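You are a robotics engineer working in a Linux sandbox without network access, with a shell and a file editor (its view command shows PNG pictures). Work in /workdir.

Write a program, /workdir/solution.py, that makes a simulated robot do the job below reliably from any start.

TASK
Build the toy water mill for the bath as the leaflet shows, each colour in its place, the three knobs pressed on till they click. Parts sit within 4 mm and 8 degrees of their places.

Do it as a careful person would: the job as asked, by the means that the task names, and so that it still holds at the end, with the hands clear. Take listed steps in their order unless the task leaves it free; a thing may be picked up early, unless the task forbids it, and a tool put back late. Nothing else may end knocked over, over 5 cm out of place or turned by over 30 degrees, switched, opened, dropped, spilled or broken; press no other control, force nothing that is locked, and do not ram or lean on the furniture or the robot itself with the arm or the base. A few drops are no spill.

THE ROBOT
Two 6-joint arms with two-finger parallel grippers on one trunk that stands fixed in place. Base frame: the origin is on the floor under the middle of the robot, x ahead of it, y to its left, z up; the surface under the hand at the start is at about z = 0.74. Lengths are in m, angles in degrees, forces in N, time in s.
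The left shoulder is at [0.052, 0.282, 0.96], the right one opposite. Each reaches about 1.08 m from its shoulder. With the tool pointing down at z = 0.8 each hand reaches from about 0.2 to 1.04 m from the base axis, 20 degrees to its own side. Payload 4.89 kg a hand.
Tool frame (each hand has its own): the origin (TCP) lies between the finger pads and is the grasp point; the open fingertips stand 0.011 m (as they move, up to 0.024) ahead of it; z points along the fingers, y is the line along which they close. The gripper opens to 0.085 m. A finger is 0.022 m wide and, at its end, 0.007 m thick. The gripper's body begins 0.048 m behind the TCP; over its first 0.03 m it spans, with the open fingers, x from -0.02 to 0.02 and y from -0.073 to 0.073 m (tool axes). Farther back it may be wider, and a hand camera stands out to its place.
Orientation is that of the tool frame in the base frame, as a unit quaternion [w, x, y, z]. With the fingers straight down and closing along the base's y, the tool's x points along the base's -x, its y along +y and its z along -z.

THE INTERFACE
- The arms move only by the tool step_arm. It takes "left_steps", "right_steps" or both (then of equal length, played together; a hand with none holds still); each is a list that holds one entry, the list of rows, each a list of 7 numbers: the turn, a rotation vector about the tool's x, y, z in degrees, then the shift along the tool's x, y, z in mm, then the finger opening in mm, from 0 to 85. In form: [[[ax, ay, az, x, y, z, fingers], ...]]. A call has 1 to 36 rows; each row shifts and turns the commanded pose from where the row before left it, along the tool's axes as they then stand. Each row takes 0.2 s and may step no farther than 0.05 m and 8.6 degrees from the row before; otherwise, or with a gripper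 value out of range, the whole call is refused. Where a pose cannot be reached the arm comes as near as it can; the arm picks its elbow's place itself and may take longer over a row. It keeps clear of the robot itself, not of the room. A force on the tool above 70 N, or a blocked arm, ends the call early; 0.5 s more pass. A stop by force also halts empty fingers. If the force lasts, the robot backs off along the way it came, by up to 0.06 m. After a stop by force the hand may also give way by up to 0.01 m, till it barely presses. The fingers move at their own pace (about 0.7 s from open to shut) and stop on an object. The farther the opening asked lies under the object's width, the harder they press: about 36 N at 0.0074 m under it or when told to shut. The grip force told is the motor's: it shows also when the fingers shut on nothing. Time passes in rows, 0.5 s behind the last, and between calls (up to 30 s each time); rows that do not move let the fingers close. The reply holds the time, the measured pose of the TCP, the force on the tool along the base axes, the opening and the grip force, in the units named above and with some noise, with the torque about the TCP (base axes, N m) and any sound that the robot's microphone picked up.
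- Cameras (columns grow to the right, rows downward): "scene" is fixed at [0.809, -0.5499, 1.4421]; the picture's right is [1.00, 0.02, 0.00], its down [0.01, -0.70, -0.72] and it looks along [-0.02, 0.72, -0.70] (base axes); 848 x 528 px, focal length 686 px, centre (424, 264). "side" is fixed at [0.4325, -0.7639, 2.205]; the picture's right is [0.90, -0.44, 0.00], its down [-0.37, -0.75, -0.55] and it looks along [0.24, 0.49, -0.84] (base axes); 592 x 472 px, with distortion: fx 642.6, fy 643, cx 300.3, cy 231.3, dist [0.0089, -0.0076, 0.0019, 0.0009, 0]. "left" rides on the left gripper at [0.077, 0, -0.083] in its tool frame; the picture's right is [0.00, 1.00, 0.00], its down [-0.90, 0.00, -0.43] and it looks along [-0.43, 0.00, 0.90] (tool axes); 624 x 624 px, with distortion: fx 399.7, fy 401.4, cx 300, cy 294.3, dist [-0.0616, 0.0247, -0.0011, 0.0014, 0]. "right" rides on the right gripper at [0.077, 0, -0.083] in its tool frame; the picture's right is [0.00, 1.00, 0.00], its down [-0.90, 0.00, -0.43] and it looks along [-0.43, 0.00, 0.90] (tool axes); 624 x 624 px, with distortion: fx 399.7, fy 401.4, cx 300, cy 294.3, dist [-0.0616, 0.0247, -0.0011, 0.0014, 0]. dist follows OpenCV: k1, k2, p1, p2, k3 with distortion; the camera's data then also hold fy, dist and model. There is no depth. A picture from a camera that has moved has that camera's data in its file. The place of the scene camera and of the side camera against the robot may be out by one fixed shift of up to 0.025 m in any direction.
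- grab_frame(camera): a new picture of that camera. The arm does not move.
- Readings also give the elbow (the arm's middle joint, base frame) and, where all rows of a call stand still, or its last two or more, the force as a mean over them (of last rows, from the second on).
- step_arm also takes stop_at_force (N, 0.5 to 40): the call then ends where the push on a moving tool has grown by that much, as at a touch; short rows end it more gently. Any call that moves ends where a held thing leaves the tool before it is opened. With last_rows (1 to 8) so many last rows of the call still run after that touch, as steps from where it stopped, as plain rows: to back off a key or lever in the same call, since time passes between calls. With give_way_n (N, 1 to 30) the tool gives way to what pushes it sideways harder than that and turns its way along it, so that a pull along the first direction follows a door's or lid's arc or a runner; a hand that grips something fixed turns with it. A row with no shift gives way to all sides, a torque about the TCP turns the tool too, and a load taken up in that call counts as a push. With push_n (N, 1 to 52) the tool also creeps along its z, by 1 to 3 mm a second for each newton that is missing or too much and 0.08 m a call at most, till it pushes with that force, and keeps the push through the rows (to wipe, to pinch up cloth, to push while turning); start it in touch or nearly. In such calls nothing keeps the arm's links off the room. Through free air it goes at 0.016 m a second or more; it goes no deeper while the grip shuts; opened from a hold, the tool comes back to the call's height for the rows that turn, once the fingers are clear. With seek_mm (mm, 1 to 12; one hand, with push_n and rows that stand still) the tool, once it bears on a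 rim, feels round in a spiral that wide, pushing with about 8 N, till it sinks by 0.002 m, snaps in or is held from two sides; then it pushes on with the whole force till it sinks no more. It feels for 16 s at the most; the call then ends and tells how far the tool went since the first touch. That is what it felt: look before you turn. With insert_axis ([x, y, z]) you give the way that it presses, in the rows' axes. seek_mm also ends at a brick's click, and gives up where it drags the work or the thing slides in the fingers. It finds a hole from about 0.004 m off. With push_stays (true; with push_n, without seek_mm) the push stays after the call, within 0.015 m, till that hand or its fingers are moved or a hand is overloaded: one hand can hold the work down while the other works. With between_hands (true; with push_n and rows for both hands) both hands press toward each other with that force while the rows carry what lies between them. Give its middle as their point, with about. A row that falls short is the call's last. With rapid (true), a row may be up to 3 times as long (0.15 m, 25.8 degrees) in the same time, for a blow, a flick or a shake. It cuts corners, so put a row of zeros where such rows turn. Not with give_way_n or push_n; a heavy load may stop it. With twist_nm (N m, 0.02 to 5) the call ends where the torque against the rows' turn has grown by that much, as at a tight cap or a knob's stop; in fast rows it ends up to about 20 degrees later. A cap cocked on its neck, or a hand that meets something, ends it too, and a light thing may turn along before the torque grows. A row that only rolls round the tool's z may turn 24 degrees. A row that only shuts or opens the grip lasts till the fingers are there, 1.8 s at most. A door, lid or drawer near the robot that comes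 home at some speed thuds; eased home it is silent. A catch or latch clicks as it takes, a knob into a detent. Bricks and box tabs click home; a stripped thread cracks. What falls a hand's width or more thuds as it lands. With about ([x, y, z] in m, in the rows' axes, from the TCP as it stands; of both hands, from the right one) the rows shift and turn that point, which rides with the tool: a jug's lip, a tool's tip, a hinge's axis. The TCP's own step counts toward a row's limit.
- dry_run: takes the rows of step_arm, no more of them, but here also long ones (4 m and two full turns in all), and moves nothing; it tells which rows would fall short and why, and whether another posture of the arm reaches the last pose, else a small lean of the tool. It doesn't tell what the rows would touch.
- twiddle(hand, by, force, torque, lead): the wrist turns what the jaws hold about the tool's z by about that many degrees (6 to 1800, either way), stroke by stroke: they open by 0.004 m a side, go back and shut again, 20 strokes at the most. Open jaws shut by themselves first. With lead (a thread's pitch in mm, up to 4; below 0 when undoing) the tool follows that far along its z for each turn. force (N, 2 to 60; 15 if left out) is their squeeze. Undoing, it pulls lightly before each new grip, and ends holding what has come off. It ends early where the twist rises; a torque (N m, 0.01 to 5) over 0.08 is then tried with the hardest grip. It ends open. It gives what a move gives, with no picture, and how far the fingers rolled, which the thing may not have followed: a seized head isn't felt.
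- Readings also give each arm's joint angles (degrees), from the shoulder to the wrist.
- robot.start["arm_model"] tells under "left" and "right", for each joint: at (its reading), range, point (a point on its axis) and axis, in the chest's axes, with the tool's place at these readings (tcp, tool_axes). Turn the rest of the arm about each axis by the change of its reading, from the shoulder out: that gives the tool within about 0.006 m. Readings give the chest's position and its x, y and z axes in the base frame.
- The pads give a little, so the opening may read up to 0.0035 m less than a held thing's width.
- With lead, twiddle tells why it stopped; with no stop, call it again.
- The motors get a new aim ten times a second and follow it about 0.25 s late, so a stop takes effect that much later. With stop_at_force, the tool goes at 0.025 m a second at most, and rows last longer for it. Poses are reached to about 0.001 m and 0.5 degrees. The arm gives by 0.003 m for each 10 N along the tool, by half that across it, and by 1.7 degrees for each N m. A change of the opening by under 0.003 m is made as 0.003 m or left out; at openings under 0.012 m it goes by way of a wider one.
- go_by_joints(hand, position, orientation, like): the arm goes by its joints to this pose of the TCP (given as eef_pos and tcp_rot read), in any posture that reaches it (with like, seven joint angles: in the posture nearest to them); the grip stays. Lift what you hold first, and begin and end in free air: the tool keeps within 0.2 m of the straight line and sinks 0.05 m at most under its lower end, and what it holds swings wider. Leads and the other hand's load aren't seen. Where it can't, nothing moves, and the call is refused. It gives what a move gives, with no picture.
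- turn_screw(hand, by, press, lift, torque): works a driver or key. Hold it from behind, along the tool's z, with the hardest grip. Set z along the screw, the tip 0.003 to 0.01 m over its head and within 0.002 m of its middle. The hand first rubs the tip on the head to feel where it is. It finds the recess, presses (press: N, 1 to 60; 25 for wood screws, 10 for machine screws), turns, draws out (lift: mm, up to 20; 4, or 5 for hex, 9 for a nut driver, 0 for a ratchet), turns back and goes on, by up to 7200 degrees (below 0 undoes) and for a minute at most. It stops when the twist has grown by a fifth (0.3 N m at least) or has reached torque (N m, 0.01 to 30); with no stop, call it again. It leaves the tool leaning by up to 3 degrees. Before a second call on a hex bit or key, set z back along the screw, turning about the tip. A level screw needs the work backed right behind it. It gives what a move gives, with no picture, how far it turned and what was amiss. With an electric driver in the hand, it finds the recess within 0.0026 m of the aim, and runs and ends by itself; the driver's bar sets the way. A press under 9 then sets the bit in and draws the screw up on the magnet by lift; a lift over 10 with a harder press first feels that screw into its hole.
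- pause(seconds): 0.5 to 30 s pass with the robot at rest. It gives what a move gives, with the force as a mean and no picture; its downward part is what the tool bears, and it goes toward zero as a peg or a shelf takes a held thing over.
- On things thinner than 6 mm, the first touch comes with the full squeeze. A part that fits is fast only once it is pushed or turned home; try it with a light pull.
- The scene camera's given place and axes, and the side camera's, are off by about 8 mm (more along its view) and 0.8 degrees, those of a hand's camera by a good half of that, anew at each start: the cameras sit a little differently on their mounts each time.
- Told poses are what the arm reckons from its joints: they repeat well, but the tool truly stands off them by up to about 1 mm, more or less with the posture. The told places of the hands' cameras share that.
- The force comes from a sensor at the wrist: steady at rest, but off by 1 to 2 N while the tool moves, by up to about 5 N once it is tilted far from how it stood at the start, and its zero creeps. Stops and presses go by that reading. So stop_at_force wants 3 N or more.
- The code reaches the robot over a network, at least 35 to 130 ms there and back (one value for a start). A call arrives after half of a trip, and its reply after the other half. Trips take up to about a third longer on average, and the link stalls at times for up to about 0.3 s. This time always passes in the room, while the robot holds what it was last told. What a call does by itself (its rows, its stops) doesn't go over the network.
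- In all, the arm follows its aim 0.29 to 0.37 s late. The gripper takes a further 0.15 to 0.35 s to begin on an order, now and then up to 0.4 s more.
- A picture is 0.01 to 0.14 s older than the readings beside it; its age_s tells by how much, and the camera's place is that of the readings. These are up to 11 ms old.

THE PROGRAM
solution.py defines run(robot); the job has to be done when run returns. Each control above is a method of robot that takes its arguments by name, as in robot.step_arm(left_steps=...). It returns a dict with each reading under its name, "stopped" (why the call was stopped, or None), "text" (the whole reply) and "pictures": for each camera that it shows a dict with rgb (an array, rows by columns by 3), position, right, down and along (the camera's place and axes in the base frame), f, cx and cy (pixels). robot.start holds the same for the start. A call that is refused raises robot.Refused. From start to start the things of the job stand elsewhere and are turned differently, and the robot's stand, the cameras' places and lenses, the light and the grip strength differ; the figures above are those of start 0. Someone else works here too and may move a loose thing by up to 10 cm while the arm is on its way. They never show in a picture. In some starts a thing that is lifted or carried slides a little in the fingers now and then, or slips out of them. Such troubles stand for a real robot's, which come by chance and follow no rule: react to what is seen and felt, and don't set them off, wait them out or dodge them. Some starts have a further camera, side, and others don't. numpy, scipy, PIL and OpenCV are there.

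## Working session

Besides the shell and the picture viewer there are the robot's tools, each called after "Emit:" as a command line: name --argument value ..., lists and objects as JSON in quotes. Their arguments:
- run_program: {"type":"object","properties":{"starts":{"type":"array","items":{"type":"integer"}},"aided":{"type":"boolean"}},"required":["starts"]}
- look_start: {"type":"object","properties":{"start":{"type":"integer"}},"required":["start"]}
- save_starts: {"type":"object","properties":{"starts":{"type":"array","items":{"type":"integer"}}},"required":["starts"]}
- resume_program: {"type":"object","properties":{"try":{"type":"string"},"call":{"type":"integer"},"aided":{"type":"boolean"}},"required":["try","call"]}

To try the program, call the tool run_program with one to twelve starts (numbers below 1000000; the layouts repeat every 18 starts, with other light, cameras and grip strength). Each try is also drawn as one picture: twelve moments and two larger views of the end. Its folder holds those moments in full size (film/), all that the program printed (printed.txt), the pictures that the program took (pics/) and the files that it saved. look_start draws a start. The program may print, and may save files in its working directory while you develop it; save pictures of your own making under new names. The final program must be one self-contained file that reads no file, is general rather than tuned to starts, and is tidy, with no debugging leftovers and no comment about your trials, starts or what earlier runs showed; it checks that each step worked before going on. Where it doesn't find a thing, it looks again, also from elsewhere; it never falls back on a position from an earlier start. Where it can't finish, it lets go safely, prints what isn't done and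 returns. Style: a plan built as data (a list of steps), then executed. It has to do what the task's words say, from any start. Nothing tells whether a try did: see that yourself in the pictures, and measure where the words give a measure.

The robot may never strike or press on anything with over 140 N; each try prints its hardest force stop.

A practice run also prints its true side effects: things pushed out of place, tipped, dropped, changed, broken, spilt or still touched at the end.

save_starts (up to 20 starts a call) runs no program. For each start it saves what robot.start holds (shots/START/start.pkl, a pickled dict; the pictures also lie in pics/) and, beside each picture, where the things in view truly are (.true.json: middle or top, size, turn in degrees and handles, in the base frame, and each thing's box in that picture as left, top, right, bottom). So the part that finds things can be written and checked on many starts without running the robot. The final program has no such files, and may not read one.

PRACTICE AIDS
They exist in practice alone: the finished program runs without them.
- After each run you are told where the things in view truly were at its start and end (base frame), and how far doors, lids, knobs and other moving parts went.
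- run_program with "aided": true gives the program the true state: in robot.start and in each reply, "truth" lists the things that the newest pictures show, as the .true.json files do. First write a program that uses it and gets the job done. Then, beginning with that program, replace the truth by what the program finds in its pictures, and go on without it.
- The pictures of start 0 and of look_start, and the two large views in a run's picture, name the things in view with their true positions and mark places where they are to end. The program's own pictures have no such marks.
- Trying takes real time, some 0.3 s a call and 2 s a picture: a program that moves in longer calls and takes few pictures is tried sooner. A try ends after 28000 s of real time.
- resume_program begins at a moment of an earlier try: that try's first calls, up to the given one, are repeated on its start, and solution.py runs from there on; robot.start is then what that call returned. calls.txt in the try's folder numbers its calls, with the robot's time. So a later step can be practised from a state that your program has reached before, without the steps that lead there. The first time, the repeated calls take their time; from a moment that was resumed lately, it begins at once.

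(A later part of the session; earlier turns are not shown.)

```bash
cd /workdir; cat src/70_job.py
```

```text
# ---------------------------------------------------------------------------------------------
# What is known of the parts.
# ---------------------------------------------------------------------------------------------

# How far a pose may be off, as three shifts and three turns: of a part that has stayed where it was, of one at its
# place in the mill, of one about to be gripped, and of one that lies steady or has slid in the fingers (tool axes).
UNMOVED, SEATED = (0.8, 0.8, 0.3, 0.1, 0.1, 0.5), (1.5, 1.5, 1.5, 0.4, 0.4, 1.5)
BETWEEN_FINGERS = (1.5, 1.5, 0.4, 0.1, 0.1, 1.5)
STEADY, SLID = (0.7, 0.3, 0.7, 0.5, 0.7, 0.5), (1.5, 0.3, 2, 0.5, 4, 0.5)


class World:
    """The parts, loose or built in, and their poses; a lost part has none."""

    def __init__(self):
        self.leaflet, self.base = Part("leaflet"), Part("base")
        self.loose = [Part(kind) for kind in KINDS for step in PLAN if step.kind == kind]
        self.built = {"base": self.base}

    @property
    def known(self):
        return [part for part in [self.leaflet, *self.built.values(), *self.loose] if part.pose is not None]

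    @property
    def lost(self):
        return [part for part in self.loose if part.pose is None]

    def terrain(self, without=None, floor=TRAVEL_FLOOR):
        return Terrain([part for part in self.known if part is not without], floor)

    def neighbours(self, part, place):
        """The loose parts that may be in a hand's way at this part or at its place, the nearest first."""
        near = KDTree(np.vstack([part.points(4), Part(part.kind, place).points(4)])[:, :2])
        gaps = {other: np.min(near.query(points[:, :2])[0] - 0.6 * (points[:, 2] - TABLE))
                for other in self.loose if other is not part and other.pose is not None for points in [other.points(4)]}
        return sorted((other for other in gaps if gaps[other] < 15), key=gaps.get)

    def lying_over(self, part, place):
        """The loose parts that would keep this one from coming down to its place."""
        points = Part(part.kind, place).points(3)
        return [other for other in self.neighbours(part, place) if Terrain([other]).overlaps(points, 0)[0] > 2]

    def follow(self, part, views):
        """Updates a part's pose from the pictures; tells whether it is still about there."""
        fit = fit_part(part, part.settled(part.pose), views, self.known, ON_TABLE, (14, 7, 3, 2.5))
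        there = confirmed(part, fit, views, self.known)
        if there:
            part.pose = fit.pose
        return there

    def find_site(self, views):
        """Looks for the base and the leaflet, unless they are known; tells whether both now are."""
        base, leaflet = self.base, self.leaflet
        if base.pose is None:
            fit = find(base, views, self.known)
            base.pose = fit and max(fit.pose, turned_round(base, fit.pose), key=partial(buoy_peg_relief, views))
        if base.pose is not None and leaflet.pose is None:
            leaflet.pose = find_leaflet(leaflet, base, views)
        return leaflet.pose is not None

    def fit_base(self, pose, views):
        """The base's fit near a pose, with all that stands on it; None unless the pictures pin it down there."""
        for _ in range(3):
            change = pose @ inverse(self.base.pose)
            others = [Part(part.kind, change @ part.pose) if part in self.built.values() else part
                      for part in self.known if part is not self.base]
            fit = fit_part(self.base, pose, views, others, ON_TABLE, (14, 7, 3, 2.5))
            if mismatch(self.base.shape, fit.pose, pose) < 2:
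                return fit if fit.spread[:2].max() < 1 and confirmed(self.base, fit, views, others) else None
            pose = self.base.laid(fit.pose)
        return None

    def base_guesses(self, views):
        """Where the base may have been moved to, going by it and by the bridges that stand on it."""
        beside = [part for part in self.known if part not in self.built.values()]
        for name in self.built.keys() & {"base", "long bridge", "short bridge"}:
            deck, (x, y, z) = self.built[name], PLACES[name]
            for pose in lying_guesses(deck, views, beside, shift(z=z)):
                pose = pose if pose[:, 0] @ self.base.pose[:, 0] > 0 else turned_round(deck, pose)
                yield pose @ shift(-x, -y, -z)

    def follow_base(self, views):
        """Updates the pose of the base and of all that stands on it, and looks for it if it has been moved."""
        base, old = self.base, self.base.laid(self.base.pose)
        fit = fit_part(base, old, views, self.known, UNMOVED, (6, 3, 2.5))
        if fit.support < 0.7:
            fits = filter(None, (self.fit_base(pose, views) for pose in [old, *self.base_guesses(views)]))
            elsewhere = max(fits, key=lambda fit: fit.count, default=None)
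            if elsewhere and elsewhere.count > 1.3 * fit.count and elsewhere.support > 1.2 * fit.support:
                fit = elsewhere
            elif not self.mill_shows(views):
                raise Mishap("the mill isn't where it was")
        change = fit.pose @ inverse(base.pose)
        for part in self.built.values():
            part.pose = change @ part.pose

    def mill_fits(self, views):
        return {part: fit_part(part, part.pose, views, self.known, UNMOVED, (4, 2.5)) for part in self.built.values()}

    def mill_shows(self, views):
        """Whether the pictures show as much of the mill's outlines as they should."""
        fits = self.mill_fits(views).values()
        return sum(fit.count for fit in fits) + 6 > 0.35 * sum(fit.expected for fit in fits)

    def absent(self, views):
        """The parts of the mill that the pictures should show, but show neither by outline nor by colour."""
        return [part for part, fit in self.mill_fits(views).items()
                if fit.expected >= 20 and fit.support < 0.25 and coverage(part, part.pose, views, self.known) < 0.3]

    def search(self, part, views, fallen):
        """Looks for a part in the pictures; tells whether it was found."""
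        hints = [self.place_of(step) for step in PLAN if step.kind == part.kind and self.is_open(step)]
        if part.pose is not None:
            hints, part.pose = [part.pose], None
        fit = find(part, views, self.known, fallen, hints)
        part.pose = fit and fit.pose
        return fit is not None

    def is_open(self, step):
        return step.name not in self.built and self.is_borne(step)

    def is_borne(self, step):
        return all(name in self.built for name in step.on)

    def place_of(self, step, views=()):
        """Where the step's part belongs, going by the parts that take it as the pictures show them."""
        place = self.base.pose @ shift(*step.place)
        spots, offsets = [], []
        for name in step.on:
            support = self.built[name]
            nominal = self.base.pose @ shift(*PLACES[name])
            spot = apply(nominal, (0, 0, support.mesh.high[2])) if support.shape.turned else place[:3, 3]
            if views and support is not self.base:
                freedom = 1, 1, 0.2, 0.3, 0.3, 0.3
                support.pose = fit_part(support, support.pose, views, self.known, freedom, (6, 3, 2.5)).pose
            twin = min(support.pose @ support.shape.twins, key=lambda pose: norm((pose - nominal)[:3, :3].ravel()))
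            spots.append(spot)
            offsets.append((apply(twin @ inverse(nominal), spot) - spot) * [1, 1, 0])
        centre, offset = np.mean(spots, 0), np.mean(offsets, 0)
        levers = (spots - centre) * [1, 1, 0]
        yaw = np.degrees(np.cross(levers, offsets)[:, 2].sum() / (np.sum(levers ** 2) + 1))
        return moved(place, np.r_[offset, yaw * Z], centre)

    def seen_in_place(self, step, views):
        """Whether the pictures show the step's part at its place."""
        part, place = self.built[step.name], self.place_of(step)
        axis, spins = np.array(part.shape.axis), range(0, 90, 15) if part.shape.spins else [0]
        freedom = SEATED + 10 * part.shape.spins * np.r_[0, 0, 0, axis]
        fits = [fit_part(part, place @ turn(axis, spin), views, self.known, freedom, (8, 4, 2.5), place[:3, :3])
                for spin in spins]
        fit = max(fits, key=lambda fit: fit.support * fit.count)
        there = fit.support > 0.45 if fit.expected >= 15 else coverage(part, fit.pose, views, self.known) > 0.6
        there = there and Part(part.kind, fit.pose).is_at(place)
        if there:
            part.pose = fit.pose
        return there

    def build_in(self, step, part):
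        self.loose.remove(part)
        self.built[step.name] = part

    def take_back(self, step):
        part = self.built.pop(step.name)
        self.loose.append(part)
        part.pose = None


# ---------------------------------------------------------------------------------------------
# The job.
# ---------------------------------------------------------------------------------------------

def stance(x, y, z, yaw=0, lean=0):
    return shift(x, y, z) @ turn(Z, yaw) @ turn(Y, -lean) @ DOWN


# Tool poses and finger openings from which the hands' cameras see the kit, and then the table's far corners.
LOOKOUTS = {"left": [(stance(710, 170, 990), 85), (stance(810, 190, 1020, -25, 22), 45),
                     (stance(810, 390, 1020, 25, 22), 85), (stance(700, 430, 990), 45)],
            "right": [(stance(700, -130, 990), 85), (stance(810, -150, 1020, -15, 22), 45),
                      (stance(800, -30, 1020, 30, 22), 85)]}
FAR_LOOKOUTS = {"left": [(stance(720, 620, 1000), 85), (stance(830, 560, 1010, 30, 25), 45),
                         (stance(900, 380, 1000, -90, 10), 85)],
                "right": [(stance(700, -400, 1000), 85), (stance(840, -340, 1010, -20, 25), 45),
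                          (stance(900, -90, 1000, 90, 10), 85)]}
PARKING = {"left": stance(520, 500, 1040), "right": stance(520, -480, 1040)}
ATTEMPTS, REGRASPS = 10, 4
# Where to aim, from a part's place, on each try to lower it home.
NUDGES = [(0, 0), (0, 0), (1.5, 0), (-1.5, 0), (0, 1.5), (0, -1.5)]
HARDEST_PRESS = 52.0


@dataclass
class Hold:
    """A part in a hand: its pose in the tool frame, where it was taken, and whether the camera shows it so."""
    arm: Arm
    part: Part
    grip: Grip
    pose: np.ndarray
    origin: np.ndarray
    seen: bool = True

    @property
    def sag(self):
        """How much lower than thought the part may hang."""
        return 0 if self.seen else 30

    def tool_for(self, pose):
        return pose @ inverse(self.pose)


def centred(pose, grip):
    """A part's pose in the tool frame once the pads have closed on it."""
    middle, across = apply(pose, grip.middle), pose[:3, :3] @ grip.across
    square = step_between(np.eye(4), swing(across, Y))[3:]
    return moved(pose, np.r_[0, -middle[1], 0, square], middle)


class Builder:
    """Carries out the steps of the plan."""

    def __init__(self, robot):
        self.arms, self.world = [Arm(robot, side) for side in LOOKOUTS], World()
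        self.troubles = Mishap, robot.Refused, ValueError
        self.hold, self.calibrated, self.clicked = None, set(), set()
        self.failed_tools, self.failures, self.doubts = [], Counter(), set()

    # Moving

    def held_by(self, arm):
        return self.hold if self.hold and self.hold.arm is arm else None

    def cargo(self, arm, opening):
        """Points on the hand and on what it holds, in the tool frame."""
        points, hold = hand_points(round(opening)), self.held_by(arm)
        if not hold:
            return points
        return np.vstack([points, apply(hold.pose, hold.part.mesh.surface(6)[0]) - hold.sag * arm.aim[2, :3]])

    def terrain(self, arm):
        """What the hand has to keep clear of. It goes low only with a part, and only if all others are in sight."""
        low = self.held_by(arm) and self.world.lost == [self.hold.part]
        return self.world.terrain(floor=CARRY_FLOOR if low else TRAVEL_FLOOR)

    def go(self, arm, waypoints, **options):
        """A move that has to come to its end."""
        arrived = arm.move(waypoints, **options)
        self.check_hold(arm)
        if not arrived:
            raise Mishap(f"the {arm.side} hand was stopped on its way")

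    def check_hold(self, arm):
        hold = self.held_by(arm)
        if hold and arm.width < arm.opening + 1.2:
            self.hold = None
            raise Mishap(f"the {hold.part.kind} slipped out of the fingers")

    def travel(self, arm, goal, opening=None):
        """Takes the hand through free air to as near over the goal as that allows, the other one out of its way."""
        for other in self.arms:
            if other is not arm:
                self.park(other)
        self.fly(arm, goal, opening)

    def park(self, arm):
        if norm((arm.aim - PARKING[arm.side])[:3, 3]) > 5:
            self.fly(arm, PARKING[arm.side], None)

    def fly(self, arm, goal, opening):
        self.lift(arm)
        terrain, cargo = self.terrain(arm), self.cargo(arm, max(arm.width, opening or 0))
        way = route(arm, terrain.clear_of(goal, cargo), terrain, cargo, low=bool(self.held_by(arm)))
        self.go(arm, way, stride=32, opening=opening)
        arm.trust_readings()

    def lift(self, arm):
        rise = self.terrain(arm).travel_rise(apply(arm.aim, self.cargo(arm, arm.width)))
        if rise > 5:
            self.go(arm, [raised(arm.aim, rise * share) for share in (0.03, 0.08, 0.16, 0.3, 0.5, 0.75, 1)])

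    def descend(self, arm, tool):
        """Squares the hand up over a pose and brings it straight down there, minding any touch."""
        over = raised(tool, max(arm.aim[2, 3] - tool[2, 3] - 5, 0))
        arrived = arm.move([over, tool], stop_at_force=6)
        self.check_hold(arm)
        if not arrived and arm.pose[2, 3] > tool[2, 3] + 2:
            self.failed_tools.append(tool)
            raise Mishap(f"the {arm.side} hand met something on its way down")
        if not arrived:
            self.go(arm, [raised(tool, arm.pose[2, 3] + 0.7 - tool[2, 3])])

    def feel_down(self, arm, tool):
        """Lowers the hand slowly till it touches, or to a little under the pose; gives how far over it that is."""
        arm.move([raised(tool, -2)], stride=1.5, stop_at_force=5)
        self.check_hold(arm)
        return arm.pose[2, 3] - tool[2, 3]

    # Seeing

    def look(self, arm):
        """A picture from the hand, which also updates how a part lies in its fingers."""
        view, hold = arm.look(), self.held_by(arm)
        if hold:
            view.carried = Part(hold.part.kind, view.tool @ hold.pose)
            self.follow_held(view)
        return view

    def look_at_mill(self, arm):
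        """A picture that updates where the mill stands. A part that it misses is looked into, once for each step."""
        view, step = self.look(arm), self.next_step()
        self.world.follow_base([view])
        for part in self.world.absent([view]):
< truncated lines 314-325 >
...      self.travel(arm, pose, opening)
                    views.append(self.look(arm))
        return views

    def calibrate(self, views):
        """Calibrates the cameras that still need it; tells whether both are now good."""
        for arm in self.arms:
            own = [view for view in views if view.arm is arm]
            if own and arm not in self.calibrated:
                balance_colours(arm, own)
                if calibrate_mount(arm, own) > 0.6:
                    self.calibrated.add(arm)
        return len(self.calibrated) == len(self.arms)

    def inspect(self, point):
        """Close, slanting pictures of a point from three sides."""
        arms, views = self.arms if point[1] > -40 else self.arms[::-1], []
        for yaws in ((0,), (115, 80, 50), (-115, -80, -50)):
            for yaw, arm, lean in itertools.product(yaws, arms, (25, 12, 0)):
                pose = stance(*point, yaw, lean) @ shift(2 * (25 - lean), 0, -120)
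                if arm.reaches(self.world.terrain().clear_of(pose, hand_points(85))):
                    with suppress(Mishap):
                        self.travel(arm, pose, 85)
                        views.append(self.look(arm))
                        break
        return views

    def survey(self):
        """Looks over the table with both hands, and finds anew whatever isn't where it was."""
        world, views = self.world, self.look_from(LOOKOUTS)
        first = world.base.pose is None
        if not (self.calibrate(views) and world.find_site(views)):
            views += self.look_from(FAR_LOOKOUTS)
            if not self.calibrate(views):
                raise Mishap("a hand's camera doesn't show its fingers clearly")
            world.find_site(views)
        if world.base.pose is None:
            raise Mishap("the base isn't seen")
        world.follow_base(views)
        self.verify([step for step in PLAN if step.name in world.built], views)
        for part in world.loose:
            if part.pose is not None and not world.follow(part, views):
                part.pose = None
        if first:
            for part in world.lost:
                world.search(part, views, fallen=False)
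        for part in world.lost:
            self.track_down(part, views)
        if world.lost:
            views += self.look_from(FAR_LOOKOUTS) + self.inspect(world.base.middle)
        for part in world.lost:
            self.track_down(part, views)

    def verify(self, steps, views):
        """Takes back the steps whose parts aren't seen at their places, neither in these pictures nor from close by."""
        world = self.world
        for step in steps:
            if not world.is_borne(step) or not (world.seen_in_place(step, views) or world.seen_in_place(
                    step, self.inspect(world.built[step.name].middle))):
                world.take_back(step)
                self.clicked.discard(step.name)

    def track_down(self, part, views):
        """Finds a part that may have fallen and sees from close by how it lies. Pictures of a false find join views."""
        world = self.world
        for _ in range(2):
            close = world.search(part, views, fallen=True) and self.inspect(part.middle)
            if not close:
                return
            if world.search(part, close, fallen=True):
                part.pose = part.settled(knob_pose(part, close, world.known) if part.shape is KNOB else part.pose)
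                return
            views += close

    def follow_held(self, view):
        """Checks how the part lies in the fingers: as it did, or slid down."""
        part, others = view.carried, self.world.known

        def refit(drop, freedom):
            return fit_part(part, raised(part.pose, -drop), [view], others, freedom, (7, 3.5, 2.5), view.tool[:3, :3])

        steady = refit(0, STEADY)
        slid = max((refit(drop, SLID) for drop in (0, 3, 6, 9, 13)), key=lambda fit: fit.count)
        fit = slid if slid.count > 1.12 * steady.count + 3 and slid.support > steady.support + 0.05 else steady
        if fit.support > 0.38:
            part.pose, self.hold.pose = fit.pose, inverse(view.tool) @ fit.pose
        self.hold.seen = fit.support > 0.38 or coverage(part, part.pose, [view], others) > 0.8

    # Handling

    def planner(self, part):
        part.pose = part.settled(part.pose)
        return Planner(self.arms, part, self.world.terrain(part), self.failed_tools)

    def take(self, part, carry):
        """Grasps a loose part."""
        world, arm, grasp, width = self.world, carry.arm, carry.grasp, carry.grasp.grip.width
        planned = part.pose = part.pose @ carry.start_twin
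        self.travel(arm, planned @ grasp.tool, width + 2 * TAKE_GAP)
        if not world.follow(part, [self.look(arm)]) or mismatch(part.shape, part.pose, planned) > 8:
            self.failed_tools.append(planned @ grasp.tool)
            part.pose = None
            raise Mishap(f"the {part.kind} isn't where it was")
        self.descend(arm, part.settled(part.pose) @ grasp.tool)
        view = self.look(arm)
        fit, part.pose = fit_part(part, part.settled(part.pose), [view], world.known, BETWEEN_FINGERS), None
        if fit.support < 0.3 and fit.expected > 20:
            raise Mishap(f"the {part.kind} isn't between the fingers")
        arm.grip(width - 6.5)
        if abs(arm.width - width) > 3.5:
            self.failed_tools.append(arm.pose)
            arm.grip(width + 2 * TAKE_GAP)
            raise Mishap(f"the fingers missed the {part.kind}")
        self.hold = Hold(arm, part, grasp.grip, centred(inverse(view.tool) @ fit.pose, grasp.grip), fit.pose)

    def release(self):
        hold, self.hold = self.hold, None
        hold.part.pose = hold.arm.pose @ hold.pose
        hold.arm.grip(hold.grip.width + 2 * RELEASE_GAP)

    def put_down(self, pose):
        """Sets the held part on the table."""
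        hold, arm = self.hold, self.hold.arm
        self.travel(arm, hold.tool_for(pose))
        self.look(arm)
        self.descend(arm, raised(hold.tool_for(pose), 9 + hold.sag))
        self.feel_down(arm, hold.tool_for(pose))
        self.release()
        self.lift(arm)

    def transfer(self, part, carry):
        """Takes a part to a stopover."""
        self.take(part, carry)
        self.put_down(carry.stop.release @ carry.end_twin)
        part.pose = carry.stop.rest

    def shove(self, part):
        """Pushes a part along with shut fingertips, after which it has to be found anew."""
        shove = self.planner(part).best_shove()
        if shove:
            arm, end = shove.arm, shift(*shove.way) @ shove.start
            self.travel(arm, shove.start, 0)
            self.descend(arm, shove.start)
            self.failed_tools.append(shove.start)
            arm.move([end], stride=3, stop_at_force=8)
            self.go(arm, [shift(*-shove.way / 10) @ arm.aim])
            self.lift(arm)
        part.pose = None

    def make_way(self, others, stuck):
        """Sets aside the first of the others that can be grasped; if none can, shoves the part that is stuck."""
        for other in others:
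            carry = self.planner(other).aside()
            if carry:
                self.transfer(other, carry)
                return
        self.shove(stuck)

    def hover(self, arm, goal, opening=None):
        """Brings the hand over a pose that depends on where the mill stands, and gives its picture from there."""
        for _ in range(3):
            tool = goal()
            self.travel(arm, tool, opening)
            view = self.look_at_mill(arm)
            if norm((goal() - tool)[:3, 3]) < 12:
                return view
        raise Mishap("the mill doesn't stay where it is")

    def insert(self, step, twin):
        """Brings the held part to its place and lowers it till it sits."""
        world, hold, arm = self.world, self.hold, self.hold.arm

        def goal(*views):
            return hold.tool_for(world.place_of(step, views) @ twin)

        overview = self.hover(arm, goal)
        tool = goal(overview)
        depth = world.terrain().overlaps(apply(world.place_of(step), hold.part.mesh.surface(2)[0]), 4)[0]
        for nudge in NUDGES:
            self.descend(arm, raised(tool, depth + 10))
            arm.trust_readings()
            before, tool = tool, goal(overview, self.look_at_mill(arm))
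            if not hold.seen or norm((tool - before)[:2, 3]) > 10:
                raise Mishap(f"the {step.name} isn't seen over its place")
            aimed = shift(*nudge) @ tool
            self.go(arm, [raised(aimed, depth + 4)], stride=4)
            short = self.feel_down(arm, aimed)
            if short < min(depth / 2, 6):
                return
            self.go(arm, [raised(arm.aim, depth + 10 - short)], stride=6)
        raise Mishap(f"the {step.name} doesn't go into its place")

    def press(self, step):
        """Presses a knob down with shut fingertips till it clicks."""
        world, knob = self.world, self.world.built[step.name]
        knob.pose = world.place_of(step)
        arm, tip = pressing_stance(self.arms, knob, world.terrain(knob))
        self.hover(arm, lambda: knob.pose @ tip, 0)
        for nudge in NUDGES[1:]:
            if self.bear_down(arm, shift(*nudge) @ knob.pose @ tip):
                self.clicked.add(step.name)
                return
        raise Mishap(f"the {step.name} didn't click")

    def bear_down(self, arm, tool):
        """Touches down at a pose, pushes harder and harder, and lets up; tells whether a click was heard."""
        clicks = arm.clicks
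        self.descend(arm, raised(tool, 7))
        self.feel_down(arm, tool)
        touch = arm.aim
        for depth in range(5, 45, 5):
            if arm.clicks > clicks or arm.force[2] > HARDEST_PRESS:
                break
            arm.move([raised(touch, -depth)], stride=2.5)
        self.go(arm, [raised(touch, 8)], stride=5)
        return arm.clicks > clicks

    def free_hand(self):
        """Sets down what the hand still holds, if it can be where it was taken, to be looked at anew."""
        hold, terrain = self.hold, self.world.terrain()
        part, spots = hold.part, free_spots(terrain, hold.part.mesh.radius, 4)
        middle = apply(hold.origin, part.mesh.middle)
        for pose in [hold.origin] + [part.laid(shift(*spot - middle) @ hold.origin) for spot in spots]:
            if self.hold and terrain.overlaps(apply(pose, part.mesh.surface(4)[0]), 0)[0] < 5:
                with suppress(Mishap):
                    self.put_down(pose)
        part.pose = None
        if self.hold:
            raise Mishap(f"there is no room to set the {part.kind} down")

    # The steps

    def choose(self, step):
        """The loose part to use for a step: the one that lies nearest to its place."""
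        place = self.world.place_of(step)
        parts = [part for part in self.world.loose if part.kind == step.kind and part.pose is not None]
        if not parts:
            raise Mishap(f"no {step.kind} is found")
        return min(parts, key=lambda part: norm(part.middle - place[:3, 3]))

    def add(self, step):
        """Takes a part to its place, by way of the table if one grasp won't do, and lets it go there."""
        world, part = self.world, self.choose(step)
        for _ in range(REGRASPS):
            place = world.place_of(step)
            if part.is_at(place):
                world.build_in(step, part)
                return
            blockers, end = world.lying_over(part, place), Stop(place, place)
            if blockers:
                self.make_way(blockers, blockers[0])
                raise Mishap(f"something lay over the {step.name}'s place")
            carry = self.planner(part).first_leg(end)
            if not carry:
                self.make_way(world.neighbours(part, place), part)
                raise Mishap(f"the {part.kind} couldn't be grasped as it lay")
            if carry.stop is end:
                break
            self.transfer(part, carry)
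        else:
            raise Mishap(f"the {part.kind} can't be turned the right way")
        self.take(part, carry)
        clicks = carry.arm.clicks
        try:
            self.insert(step, carry.end_twin)
        except Mishap:
            if self.hold:
                self.failed_tools.append(self.hold.tool_for(place @ carry.end_twin))
            raise
        self.release()
        world.build_in(step, part)
        if carry.arm.clicks > clicks:
            self.clicked.add(step.name)
        self.check(step, carry.arm)

    def check(self, step, arm):
        """Makes sure that a part is at its place now that the hand has left it."""
        self.lift(arm)
        self.verify([step], [self.look_at_mill(arm)])
        if step.name not in self.world.built:
            raise Mishap(f"the {step.name} isn't seen at its place")

    def is_done(self, step):
        return step.name in self.world.built and (not step.clicks or step.name in self.clicked)

    def perform(self, step):
        if step.name not in self.world.built:
            self.add(step)
        if not self.is_done(step):
            self.press(step)

    def next_step(self):
        """The first step that isn't done; None if there is none, or if it has failed too often."""
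        step = next((step for step in PLAN if not self.is_done(step)), None)
        return step if self.failures[step] < ATTEMPTS else None

    def build(self):
        """Works through the plan. After any trouble, and at the end, it looks everything over."""
        in_doubt = True
        while self.next_step():
            try:
                if self.hold:
                    self.free_hand()
                if in_doubt:
                    self.survey()
                in_doubt = False
                self.perform(self.next_step())
                if not self.next_step():
                    in_doubt = True
                    self.verify(PLAN, self.inspect(self.world.built["long bridge"].middle))
            except self.troubles as trouble:
                print(f"Trouble: {trouble}")
                self.failures[self.next_step()] += 1
                in_doubt = True

    def let_go(self):
        """Lowers what the hand still holds till it rests on something, and opens the fingers."""
        arm = self.hold.arm
        arm.move([raised(arm.aim, TABLE - arm.aim[2, 3])], stop_at_force=5)
        self.release()

    def finish(self):
        for action in (self.free_hand, self.let_go):
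            with suppress(*self.troubles):
                if self.hold:
                    action()
        for arm in self.arms:
            with suppress(*self.troubles):
                self.park(arm)


def run(robot):
    builder = Builder(robot)
    try:
        builder.build()
    finally:
        builder.finish()
    missing = [step.name for step in PLAN if not builder.is_done(step)]
    print("Not done: " + ", ".join(missing) if missing else "The water mill is built.")
```

```bash
cd /workdir; grep -n -E "PRINT|PERFORM|TAKE|RELEASE" runs/020_start56/out.txt | sed -n 1,200p; cat dev/rp.py
```

```text
38:PERFORM red wheel call 16 real 617
39:TAKE red wheel left cost 2.4 w 33 bite 4 0/65>-0/-90 real 636
62:RELEASE  real 676
70:PERFORM yellow wheel call 32 real 680
71:TAKE yellow wheel left cost 0.7 w 58 bite 12 8/-13>8/0 real 682
95:RELEASE  real 712
104:PERFORM buoy call 47 real 716
105:TAKE buoy left cost 1.2 w 28 bite 9 0/-32>0/30 real 717
112:PRINT Trouble: the buoy isn't between the fingers
160:PERFORM buoy call 75 real 785
161:TAKE buoy right cost 1.1 w 28 bite 7 8/15>8/15 real 785
188:RELEASE  real 824
198:PERFORM left orange pillar call 91 real 829
199:TAKE orange pillar left cost 1.0 w 22 bite 16 7/2>8/-60 real 830
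228:RELEASE  real 864
239:PERFORM middle orange pillar call 107 real 869
240:TAKE orange pillar left cost 1.1 w 22 bite 16 0/44>-0/-60 real 870
270:RELEASE  real 900
282:PERFORM purple pillar call 122 real 904
283:TAKE purple pillar left cost 0.9 w 22 bite 16 8/7>7/-60 real 906
315:RELEASE  real 933
328:PERFORM long bridge call 137 real 937
329:TAKE long bridge left cost 3.4 w 50 bite 2.5 -0/-100>-0/-90 real 938
369:RELEASE  real 965
383:PERFORM pink wheel call 152 real 970
384:TAKE pink wheel left cost 8.4 w 58 bite 1 37/0>37/0 real 972
422:RELEASE  real 1002
437:PERFORM spinner call 167 real 1009
438:TAKE spinner left cost 1.9 w 52 bite 2.5 8/-7>8/0 real 1009
478:RELEASE  real 1044
494:PERFORM small funnel call 182 real 1050
495:TAKE small funnel left cost 1.2 w 40 bite 16 15/-11>15/-60 real 1052
537:RELEASE  real 1084
554:PERFORM red knob call 197 real 1090
555:TAKE red knob left cost 1.5 w 22 bite 7 7/1>8/-45 real 1091
599:RELEASE  real 1122
639:PERFORM left green pillar call 220 real 1157
640:TAKE green pillar left cost 4.8 w 22 bite 7 22/-17>22/-30 real 1159
687:RELEASE  real 1197
706:PERFORM middle green pillar call 236 real 1203
707:TAKE green pillar left cost 1.8 w 22 bite 16 15/-32>15/-75 real 1205
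755:RELEASE  real 1238
775:PERFORM short bridge call 251 real 1246
776:TAKE short bridge left cost 3.7 w 50 bite 1 7/-83>7/-90 real 1246
828:RELEASE  real 1282
849:PERFORM left white knob call 266 real 1289
850:TAKE white knob left cost 1.6 w 22 bite 5.5 8/0>7/0 real 1290
861:PRINT Trouble: the white knob slipped out of the fingers
918:PERFORM left white knob call 296 real 1367
920:TAKE large funnel left cost 3.5 w 56 bite 16 7/-12>7/-27 real 1370
935:RELEASE  real 1399
938:PRINT Trouble: the white knob couldn't be grasped as it lay
974:PERFORM left white knob call 323 real 1430
975:TAKE white knob left cost 15.7 w 22 bite 0 -48/-146>38/-0 real 1450
983:PRINT Trouble: the white knob isn't between the fingers
1041:PERFORM left white knob call 352 real 1532
1042:TAKE white knob right cost 16.9 w 22 bite 0 35/38>-53/-60 real 1539
1051:PRINT Trouble: the white knob isn't between the fingers
1111:PERFORM left white knob call 384 real 1621
1112:TAKE white knob right cost 17.0 w 22 bite 0 34/45>-53/-60 real 1628
1121:PRINT Trouble: the white knob isn't between the fingers
1181:PERFORM left white knob call 416 real 1712
1182:TAKE white knob left cost 19.1 w 22 bite 2.5 -15/45>40/14 real 1719
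1191:PRINT Trouble: the fingers missed the white knob
1249:PERFORM left white knob call 446 real 1791
1250:TAKE white knob left cost 5.1 w 21 bite 5.5 17/-44>17/-81 real 1797
1265:RELEASE  real 1830
1268:TAKE white knob right cost 15.0 w 22 bite 4 -15/9>40/14 real 1840
1273:PRINT Trouble: the white knob isn't where it was
1331:PERFORM left white knob call 485 real 1908
1332:TAKE white knob left cost 1.4 w 22 bite 7 7/-18>8/-0 real 1909
1385:RELEASE  real 1954
1432:PERFORM middle white knob call 508 real 1990
1433:TAKE white knob right cost 15.7 w 22 bite 2.5 22/42>-33/104 real 1997
1446:PRINT Trouble: the white knob slipped out of the fingers
1505:PERFORM middle white knob call 542 real 2095
1506:TAKE white knob left cost 15.4 w 22 bite 2.5 22/-58>-33/-31 real 2101
1521:RELEASE  real 2125
1524:TAKE white knob left cost 1.4 w 22 bite 7 7/-15>7/-15 real 2128
1578:RELEASE  real 2165
1627:PERFORM large funnel call 576 real 2198
1628:TAKE large funnel left cost 0.8 w 56 bite 16 8/-30>7/-60 real 2200
1685:RELEASE  real 2232
1709:PERFORM sieve call 592 real 2238
1710:TAKE sieve left cost 1.6 w 14 bite 4 0/20>0/0 real 2240
1768:RELEASE  real 2275
1819:PRINT The water mill is built.
# replay helper: views of a logged run
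from sv import *
class Run:
    def __init__(s,name):
        s.dir='/workdir/runs/'+[d for d in sorted(os.listdir('/workdir/runs')) if d.startswith(name)][0]
        s.start,s.log=pickle.load(open(s.dir+'/log.pkl','rb'))
        s.arms={k:Arm(NS(start=s.start),k) for k in ('left','right')}; s.V=[]; s.T=[]; s.at=[]
        for i,(kind,k,r) in enumerate(s.log):
            if kind=='step':
                for a in s.arms.values(): a.read(r)
            elif kind=='grab':
                c=k['camera']; a=s.arms[c]; p=dict(r['pictures'][c]); p['rgb']=cv2.imdecode(p['rgb'],1)
                a.robot=NS(grab_frame=lambda camera,p=p:{'pictures':{camera:p},'text':''}); s.V.append(a.look()); s.T.append(r['truth']); s.at.append(i+1)
    def calib(s,groups=((0,1,2,3),(4,5,6))):
        for g in groups:
            vs=[s.V[i] for i in g]; balance_colours(vs[0].arm,vs); q=calibrate_mount(vs[0].arm,vs)
        return s
    def parts(s,i):
        o=[]
        for t in s.T[i] or []:
            k=kind_of(t['name'])
            if k in KINDS:
                p=Part(k); R=turn(Z,t['yaw']); p.pose=shift(*np.array(t['centre'])*1000)@R@shift(*-p.mesh.middle); p.tilt=t['tilt']; o.append(p)
        return o
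    def img(s,i): return np.ascontiguousarray(s.V[i].rgb[...,::-1])
def draw(img,view,part,pose,others=(),col=(255,0,255),scale=1):
    pts=outline(part,pose,view,others)[0]
    for u,v in view.project(pts): cv2.circle(img,(int(((u+.5)*scale-.5)*16),int(((v+.5)*scale-.5)*16)),14,col,-1,cv2.LINE_AA,4)
    return img
def overlay(v,p,pose,others,box=None,scale=2):
    img=cv2.resize(np.uint8(np.clip(v.image[...,::-1],0,1)**0.6*255),None,fx=scale,fy=scale,interpolation=cv2.INTER_CUBIC)
    pts,out,bk=outline(p,pose,v,others); _,g,c=measure_edges(v,p.colour,2.5,pts,out,bk); px=v.project(pts)
    for (u,w),gg,cc in zip(px,g,c): cv2.circle(img,(int(((u+.5)*scale-.5)*16),int(((w+.5)*scale-.5)*16)),20,(0,255,0) if cc>.2 and abs(gg)<1.5 else (0,0,255) if cc>.2 else (255,0,255),-1,cv2.LINE_AA,4)
    if box is None:
        c=v.project(apply(pose,p.mesh.middle)).astype(int); box=(max(c[1]-150,0),max(c[0]-110,0),300,220)
    return img[box[0]*scale:(box[0]+box[2])*scale,box[1]*scale:(box[1]+box[3])*scale]
def world_at(R,call):
    s=pickle.load(open(R.dir+'/states.pkl','rb'))[call]
    w=World(); w.leaflet.pose=s['leaflet'];w.loose=[Part(*e) for e in s['loose']]; w.built={n:Part(*e) for n,e in s['built'].items()}; w.base=w.built['base']; return w
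```

```bash
cd /workdir; cat src/30_vision.py
```

```text
# ---------------------------------------------------------------------------------------------
# Pictures: colours, outlines and the fit of a pose to them.
# ---------------------------------------------------------------------------------------------

TABLE_TINT = np.array([0.75, 0.70, 0.61], np.float32)
# Per colour: its hue and the saturation at which it begins to count, in light and in deep shade; its hues' range.
HUES = {"red": ((4, 0.36), (-2, 0.86), 11), "orange": ((27, 0.55), (3, 0.9), 9), "yellow": ((52, 0.4), (20, 0.95), 10),
        "green": ((108, 0.26), (118, 0.4), 36), "teal": ((181, 0.26), (156, 0.4), 18),
        "blue": ((214, 0.26), (230, 0.4), 20), "purple": ((268, 0.22), (294, 0.22), 28),
        "pink": ((330, 0.15), (372, 0.45), 25)}
# Pink differs from red by being paler: the saturation at which it ends, in light and in deep shade.
PINK_LIMIT = 0.55, 1.15


def ramp(values, low, high):
    return np.clip((values - low) / (high - low), 0, 1)


def sample(image, pixels):
    pixels = np.float32(pixels)
    return cv2.remap(image, pixels[..., 0], pixels[..., 1], cv2.INTER_LINEAR, borderMode=cv2.BORDER_REPLICATE)


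def warmth(shades):
    """How much red outweighs blue in the light behind these shades, with the camera's tone curve undone."""
    light = 0.03 - np.log(1.02 - shades)
    return np.log(light[..., 0] / light[..., 2])


class View:
    """A hand camera's picture, with the tool's pose and the finger opening at that time."""

    def __init__(self, picture, tool, arm, opening):
        self.rgb, self.tool, self.arm, self.opening = picture["rgb"], tool, arm, opening
        self.focus = np.array([picture["f"], picture.get("fy", picture["f"])])
        self.centre = np.array([picture["cx"], picture["cy"]])
        self.distortion = np.array(picture.get("dist", np.zeros(5)))
        self.lens = np.array([[self.focus[0], 0, self.centre[0]], [0, self.focus[1], self.centre[1]], [0, 0, 1]])
        self.carried, self.maps = None, {}

    @property
    def camera(self):
        return self.tool @ self.arm.mount

    def rays(self):
        """The directions of a coarse grid of pixels, row by row."""
        rows, columns = np.mgrid[1.5:self.rgb.shape[0]:4, 1.5:self.rgb.shape[1]:4]
        flat = cv2.undistortPoints(np.c_[columns.ravel(), rows.ravel()][:, None], self.lens, self.distortion)
        return unit(np.c_[flat[:, 0], np.ones(len(flat))]) @ self.camera[:3, :3].T

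    def cover(self, bodies):
        """The pixels that the (mesh, pose) pairs fill, with a small margin."""
        rays, (height, width) = self.rays(), self.rgb.shape[:2]
        met = np.zeros(len(rays), np.uint8)
        for mesh, pose in bodies:
            met |= np.isfinite(mesh.cast(pose, self.camera[:3, 3], rays)[0])
        coarse = met.reshape(-1, (width + 2) // 4)
        return cv2.dilate(cv2.resize(coarse, (width, height), interpolation=cv2.INTER_NEAREST), np.ones((7, 7))) > 0

    @property
    def hand(self):
        return [(mesh, self.tool) for mesh in hand_meshes(round(self.opening))]

    def around(self, part, parts):
        """The other parts in this picture, with the one that the hand carried."""
        return [other for other in [*parts, self.carried] if other not in (part, None)]

    def project(self, points):
        """Pixels of points; those far outside the lens's field land far outside the picture."""
        local = apply(inverse(self.camera), points)
        flat = local[..., :2] / np.maximum(local[..., 2:], 1e-3)
        flat = np.clip(flat, -1.5, 1.5)
        x, y = flat[..., 0], flat[..., 1]
        k1, k2, p1, p2, k3 = self.distortion
        r2 = x * x + y * y
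        scale = 1 + r2 * (k1 + r2 * (k2 + r2 * k3))
        bent = np.stack([x * scale + 2 * p1 * x * y + p2 * (r2 + 2 * x * x),
                         y * scale + 2 * p2 * x * y + p1 * (r2 + 2 * y * y)], -1)
        return bent * self.focus + self.centre

    def shows(self, pixels, margin=0):
        return np.all((pixels > margin) & (pixels < np.array(self.rgb.shape[1::-1]) - 1 - margin), -1)

    @cached_property
    def image(self):
        """The balanced picture. All channels end at one ceiling, so that glare takes on no false hue."""
        gain = self.arm.gain
        return cv2.GaussianBlur(np.minimum(np.float32(self.rgb) * gain / 255, gain.min()), (0, 0), 0.6)

    @cached_property
    def hsv(self):
        return cv2.split(cv2.cvtColor(cv2.GaussianBlur(self.image, (0, 0), 0.6), cv2.COLOR_RGB2HSV))

    @cached_property
    def paleness(self):
        """How much less warm each pixel is than the table around it would be at the same brightness."""
        shades = cv2.GaussianBlur(np.float32(self.rgb) / 255, (0, 0), 0.85)
        paleness = np.float32(np.interp(shades[..., 1], *self.arm.table_warmth) - warmth(shades))
        coarse, usual = paleness[::4, ::4], 0
        _, saturation, value = (layer[::4, ::4] for layer in self.hsv)
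        for _ in range(2):
            table = np.float32((np.abs(coarse - usual + 0.06) < 0.13) & (saturation < 0.45) & (value > 0.25))
            total, weight = (cv2.GaussianBlur(layer, (0, 0), 10) for layer in (coarse * table, table))
            usual = total / (weight + 0.02)
        return paleness - cv2.resize(usual, paleness.shape[::-1])

    def colour(self, name):
        """How surely each pixel has the colour, from 0 to 1."""
        if name not in self.maps:
            hue, saturation, value = self.hsv
            if name == "white":
                share = ramp(self.paleness, 0.06, 0.14) * ramp(saturation, 0.36, 0.28) * ramp(value, 0.2, 0.35)
            elif name == "dark":
                share = ramp(value, 0.52, 0.42)
            else:
                (light, shade, width), dimness = HUES[name], np.exp(-4 * value)
                middle, least = (a + (b - a) * dimness for a, b in zip(light, shade))
                share = ramp(np.abs(wrapped(hue - middle)), width + 3, width - 3)
                share = share * ramp(saturation, least - 0.06, least + 0.06) * ramp(saturation * value, 0.03, 0.07)
                if name == "pink":
                    share = share * ramp(saturation - np.interp(dimness, (0, 1), PINK_LIMIT), 0.05, -0.05)
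            self.maps[name] = np.float32(share)
        return self.maps[name]

    def find_edges(self, pixels, normals, colour, backdrops, reach):
        """How far along each outward normal the colour ends or its backdrop's begins, in pixels, and how clearly."""
        steps = np.arange(-reach - 4.5, reach + 4.6, 0.5)
        lines = pixels[:, None] + steps[:, None] * normals[:, None]
        sideways = normals[:, None, ::-1] * [1, -1]
        shades = sum(sample(self.image, lines + k * sideways) for k in (-1, 0, 1)) / 3
        too_dark = 0.7 * ramp(shades.max(-1), 0.2, 0.12)
        shares = np.array([np.maximum(sample(self.colour(colour), lines), too_dark), np.ones_like(too_dark)])
        for backdrop in set(backdrops) - {None}:
            shares[1, backdrops == backdrop] -= sample(self.colour(backdrop), lines[backdrops == backdrop])
        shares = ndimage.uniform_filter1d(shares, 5, axis=2)
        leaving = (np.roll(shares, 6, 2) - np.roll(shares, -6, 2)).max(0)
        change = np.roll(shades, -1, 1) - np.roll(shades, 1, 1)
        slope = norm(change - 0.4 * change.mean(-1, keepdims=True))
        peak = (slope >= np.roll(slope, 1, 1)) & (slope > np.roll(slope, -1, 1)) & (np.abs(steps) <= reach)
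        clearness = peak * ramp(slope, 0.004, 0.05) * ramp(leaving, 0.15, 0.7)
        rank = clearness * slope ** 0.5 * (1 - 0.5 * (steps / reach) ** 2)
        rows, best = np.arange(len(pixels)), np.clip(rank.argmax(1), 1, len(steps) - 2)
        before, here, after = (slope[rows, best + k] for k in (-1, 0, 1))
        fine = (after - before) / np.maximum(2 * (2 * here - before - after), 1e-9)
        return steps[best] + 0.5 * np.clip(fine, -1, 1), clearness[rows, best]


def outline(part, pose, view, others):
    """Points of the part's visible outline, the directions that lead out of it, and the colours behind them."""
    mesh, eye = part.mesh, view.camera[:3, 3]
    points, along, first, second = mesh.edges
    to_eye = apply(inverse(pose), eye) - points
    facing_first, facing_second = (np.sum(normal * to_eye, 1) > 0 for normal in (first, second))
    keep = np.flatnonzero((facing_first != facing_second) & (norm(np.cross(along, unit(to_eye))) > 0.3))
    pixels = view.project(apply(pose, points[keep]))
    keep = keep[view.shows(pixels, 8)]
    out = unit(np.cross(along[keep], to_eye[keep]))
    out *= np.sign(np.sum(out * (first[keep] + second[keep]), 1))[:, None]
    out *= norm(to_eye[keep])[:, None] / view.focus[0]
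    probes = apply(pose, points[keep] + np.multiply.outer([-2.2, 0.4, 3.0], out))
    rays, depth = unit(probes - eye).reshape(-1, 3), norm(to_eye[keep])
    own, face = (result.reshape(3, -1) for result in mesh.cast(pose, eye, rays))
    front = np.where(facing_first[keep, None], first[keep], second[keep])
    clean = np.isfinite(own[0]) & np.isinf(own[1:]).all(0) & mesh.coloured[face[0]]
    clean &= np.sum(mesh.normals[face[0]] * front, 1) > 0.35
    others, rays = view.around(part, others), rays[np.tile(clean, 3)]
    bodies = view.hand + [(other.mesh, other.pose) for other in others]
    met = np.array([body.cast(place, eye, rays)[0] for body, place in bodies]).reshape(len(bodies), 3, -1)
    behind = np.array([None] * len(view.hand) + [other.colour for other in others])[met.argmin(0)]
    free = (met.min((0, 1)) > depth[clean]) & (behind != part.colour).all(0)
    points, out = apply(pose, points[keep[clean][free]]), out[clean][free] @ pose[:3, :3].T
    _, spread = np.unique(np.round(view.project(points) / 3), axis=0, return_index=True)
    return points[spread], out[spread], behind[-1, free][spread]


def measure_edges(view, colour, reach, points, out, backdrops=()):
    """For points on edges: pixels moved outward per mm of shift, the gap to the picture's edge, its clearness."""
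    if not len(points):
        return np.zeros((0, 3)), np.zeros(0), np.zeros(0)
    pixels = view.project(points)
    rate = np.stack([view.project(points + 0.05 * axis) - pixels for axis in (X, Y, Z)], -1) / 0.05
    normals = unit(np.einsum("nij,nj->ni", rate, out))
    return np.einsum("ni,nij->nj", normals, rate), *view.find_edges(pixels, normals, colour, backdrops, reach)


def robust_step(rows, so_far, freedom, reach):
    """Solves rows of (six slopes, gap, weight), discounting strays and allowing for blur that swells outlines.

    Gives the step, the gaps that are left, and the step's uncertainty.
    """
    slopes, gaps, trust = np.c_[rows[:, :6], np.ones(len(rows))], rows[:, 6], rows[:, 7]
    trust = trust / max(2, trust.sum() / 30)
    prior, change = np.diag(np.r_[freedom, 0.5] ** -2.0), np.zeros(7)
    for scale in np.geomspace(reach, max(0.6, reach / 6), 8):
        weights = 4 * trust / (1 + ((gaps - slopes @ change) / scale) ** 2) ** 2
        information = slopes.T * weights @ slopes + prior
        change = np.linalg.solve(information, slopes.T * weights @ gaps - prior @ np.r_[so_far, 0])
    return change[:6], gaps - slopes @ change, np.sqrt(np.diag(np.linalg.inv(information)))[:6]


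@dataclass
class Fit:
    """A fitted pose, how many outline points should show, how many do, and the pose's uncertainty."""
    pose: np.ndarray
    expected: int
    count: int
    spread: np.ndarray

    @property
    def support(self):
        return self.count / max(self.expected, 1)


def fit_part(part, pose, views, others, freedom, reaches=(10, 5, 2.5), axes=np.eye(3)):
    """Moves a pose till the part's outline lies on the pictures' edges.

    freedom holds the expected errors of the given pose: three shifts and three turns about the part's middle.
    """
    start, pivot, step = pose, apply(pose, part.mesh.middle), np.zeros(6)
    for reach in reaches:
        rows = []
        for view in views:
            points, out, backdrops = outline(part, pose, view, others)
            pull, gaps, clearness = measure_edges(view, part.colour, reach, points, out, backdrops)
            twist = np.radians(np.cross(points - apply(pose, part.mesh.middle), pull))
            rows.append(np.c_[pull @ axes, twist @ axes, gaps, clearness])
        rows = np.vstack(rows)
        change, residues, spread = robust_step(rows, step, freedom, reach)
        step = step + change
        pose = moved(start, np.r_[axes @ step[:3], axes @ step[3:]], pivot)
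    count = int(np.sum((rows[:, 7] > 0.2) & (np.abs(residues) < 1.5)))
    return Fit(pose, len(rows), count, spread)


def coverage(part, pose, views, others):
    """The share of the part's unhidden surface that has its colour; 0 if no picture shows more than a sliver."""
    points, coloured = part.mesh.surface(max(3, round(part.mesh.radius / 9)))
    points, shares = apply(pose, points[coloured]), []
    for view in views:
        eye, pixels = view.camera[:3, 3], view.project(points)
        inside = view.shows(pixels, 2)
        rays, depth = unit(points[inside] - eye), norm(points[inside] - eye)
        bodies = view.hand + [(other.mesh, other.pose) for other in view.around(part, others)]
        free = part.mesh.cast(pose, eye, rays)[0] > depth - 0.5
        for mesh, place in bodies:
            free[free] = mesh.cast(place, eye, rays[free])[0] > depth[free] + 0.5
        if free.sum() > 0.06 * len(points):
            shares.append(sample(view.colour(part.colour), pixels[inside][free][None])[0])
    return np.concatenate(shares).mean() if shares else 0.0


def confirmed(part, fit, views, others):
    """Whether the pictures bear a fit out, by its outline and by its colour."""
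    return fit.support > 0.4 and fit.count >= 15 and fit.support * coverage(part, fit.pose, views, others) > 0.3
```

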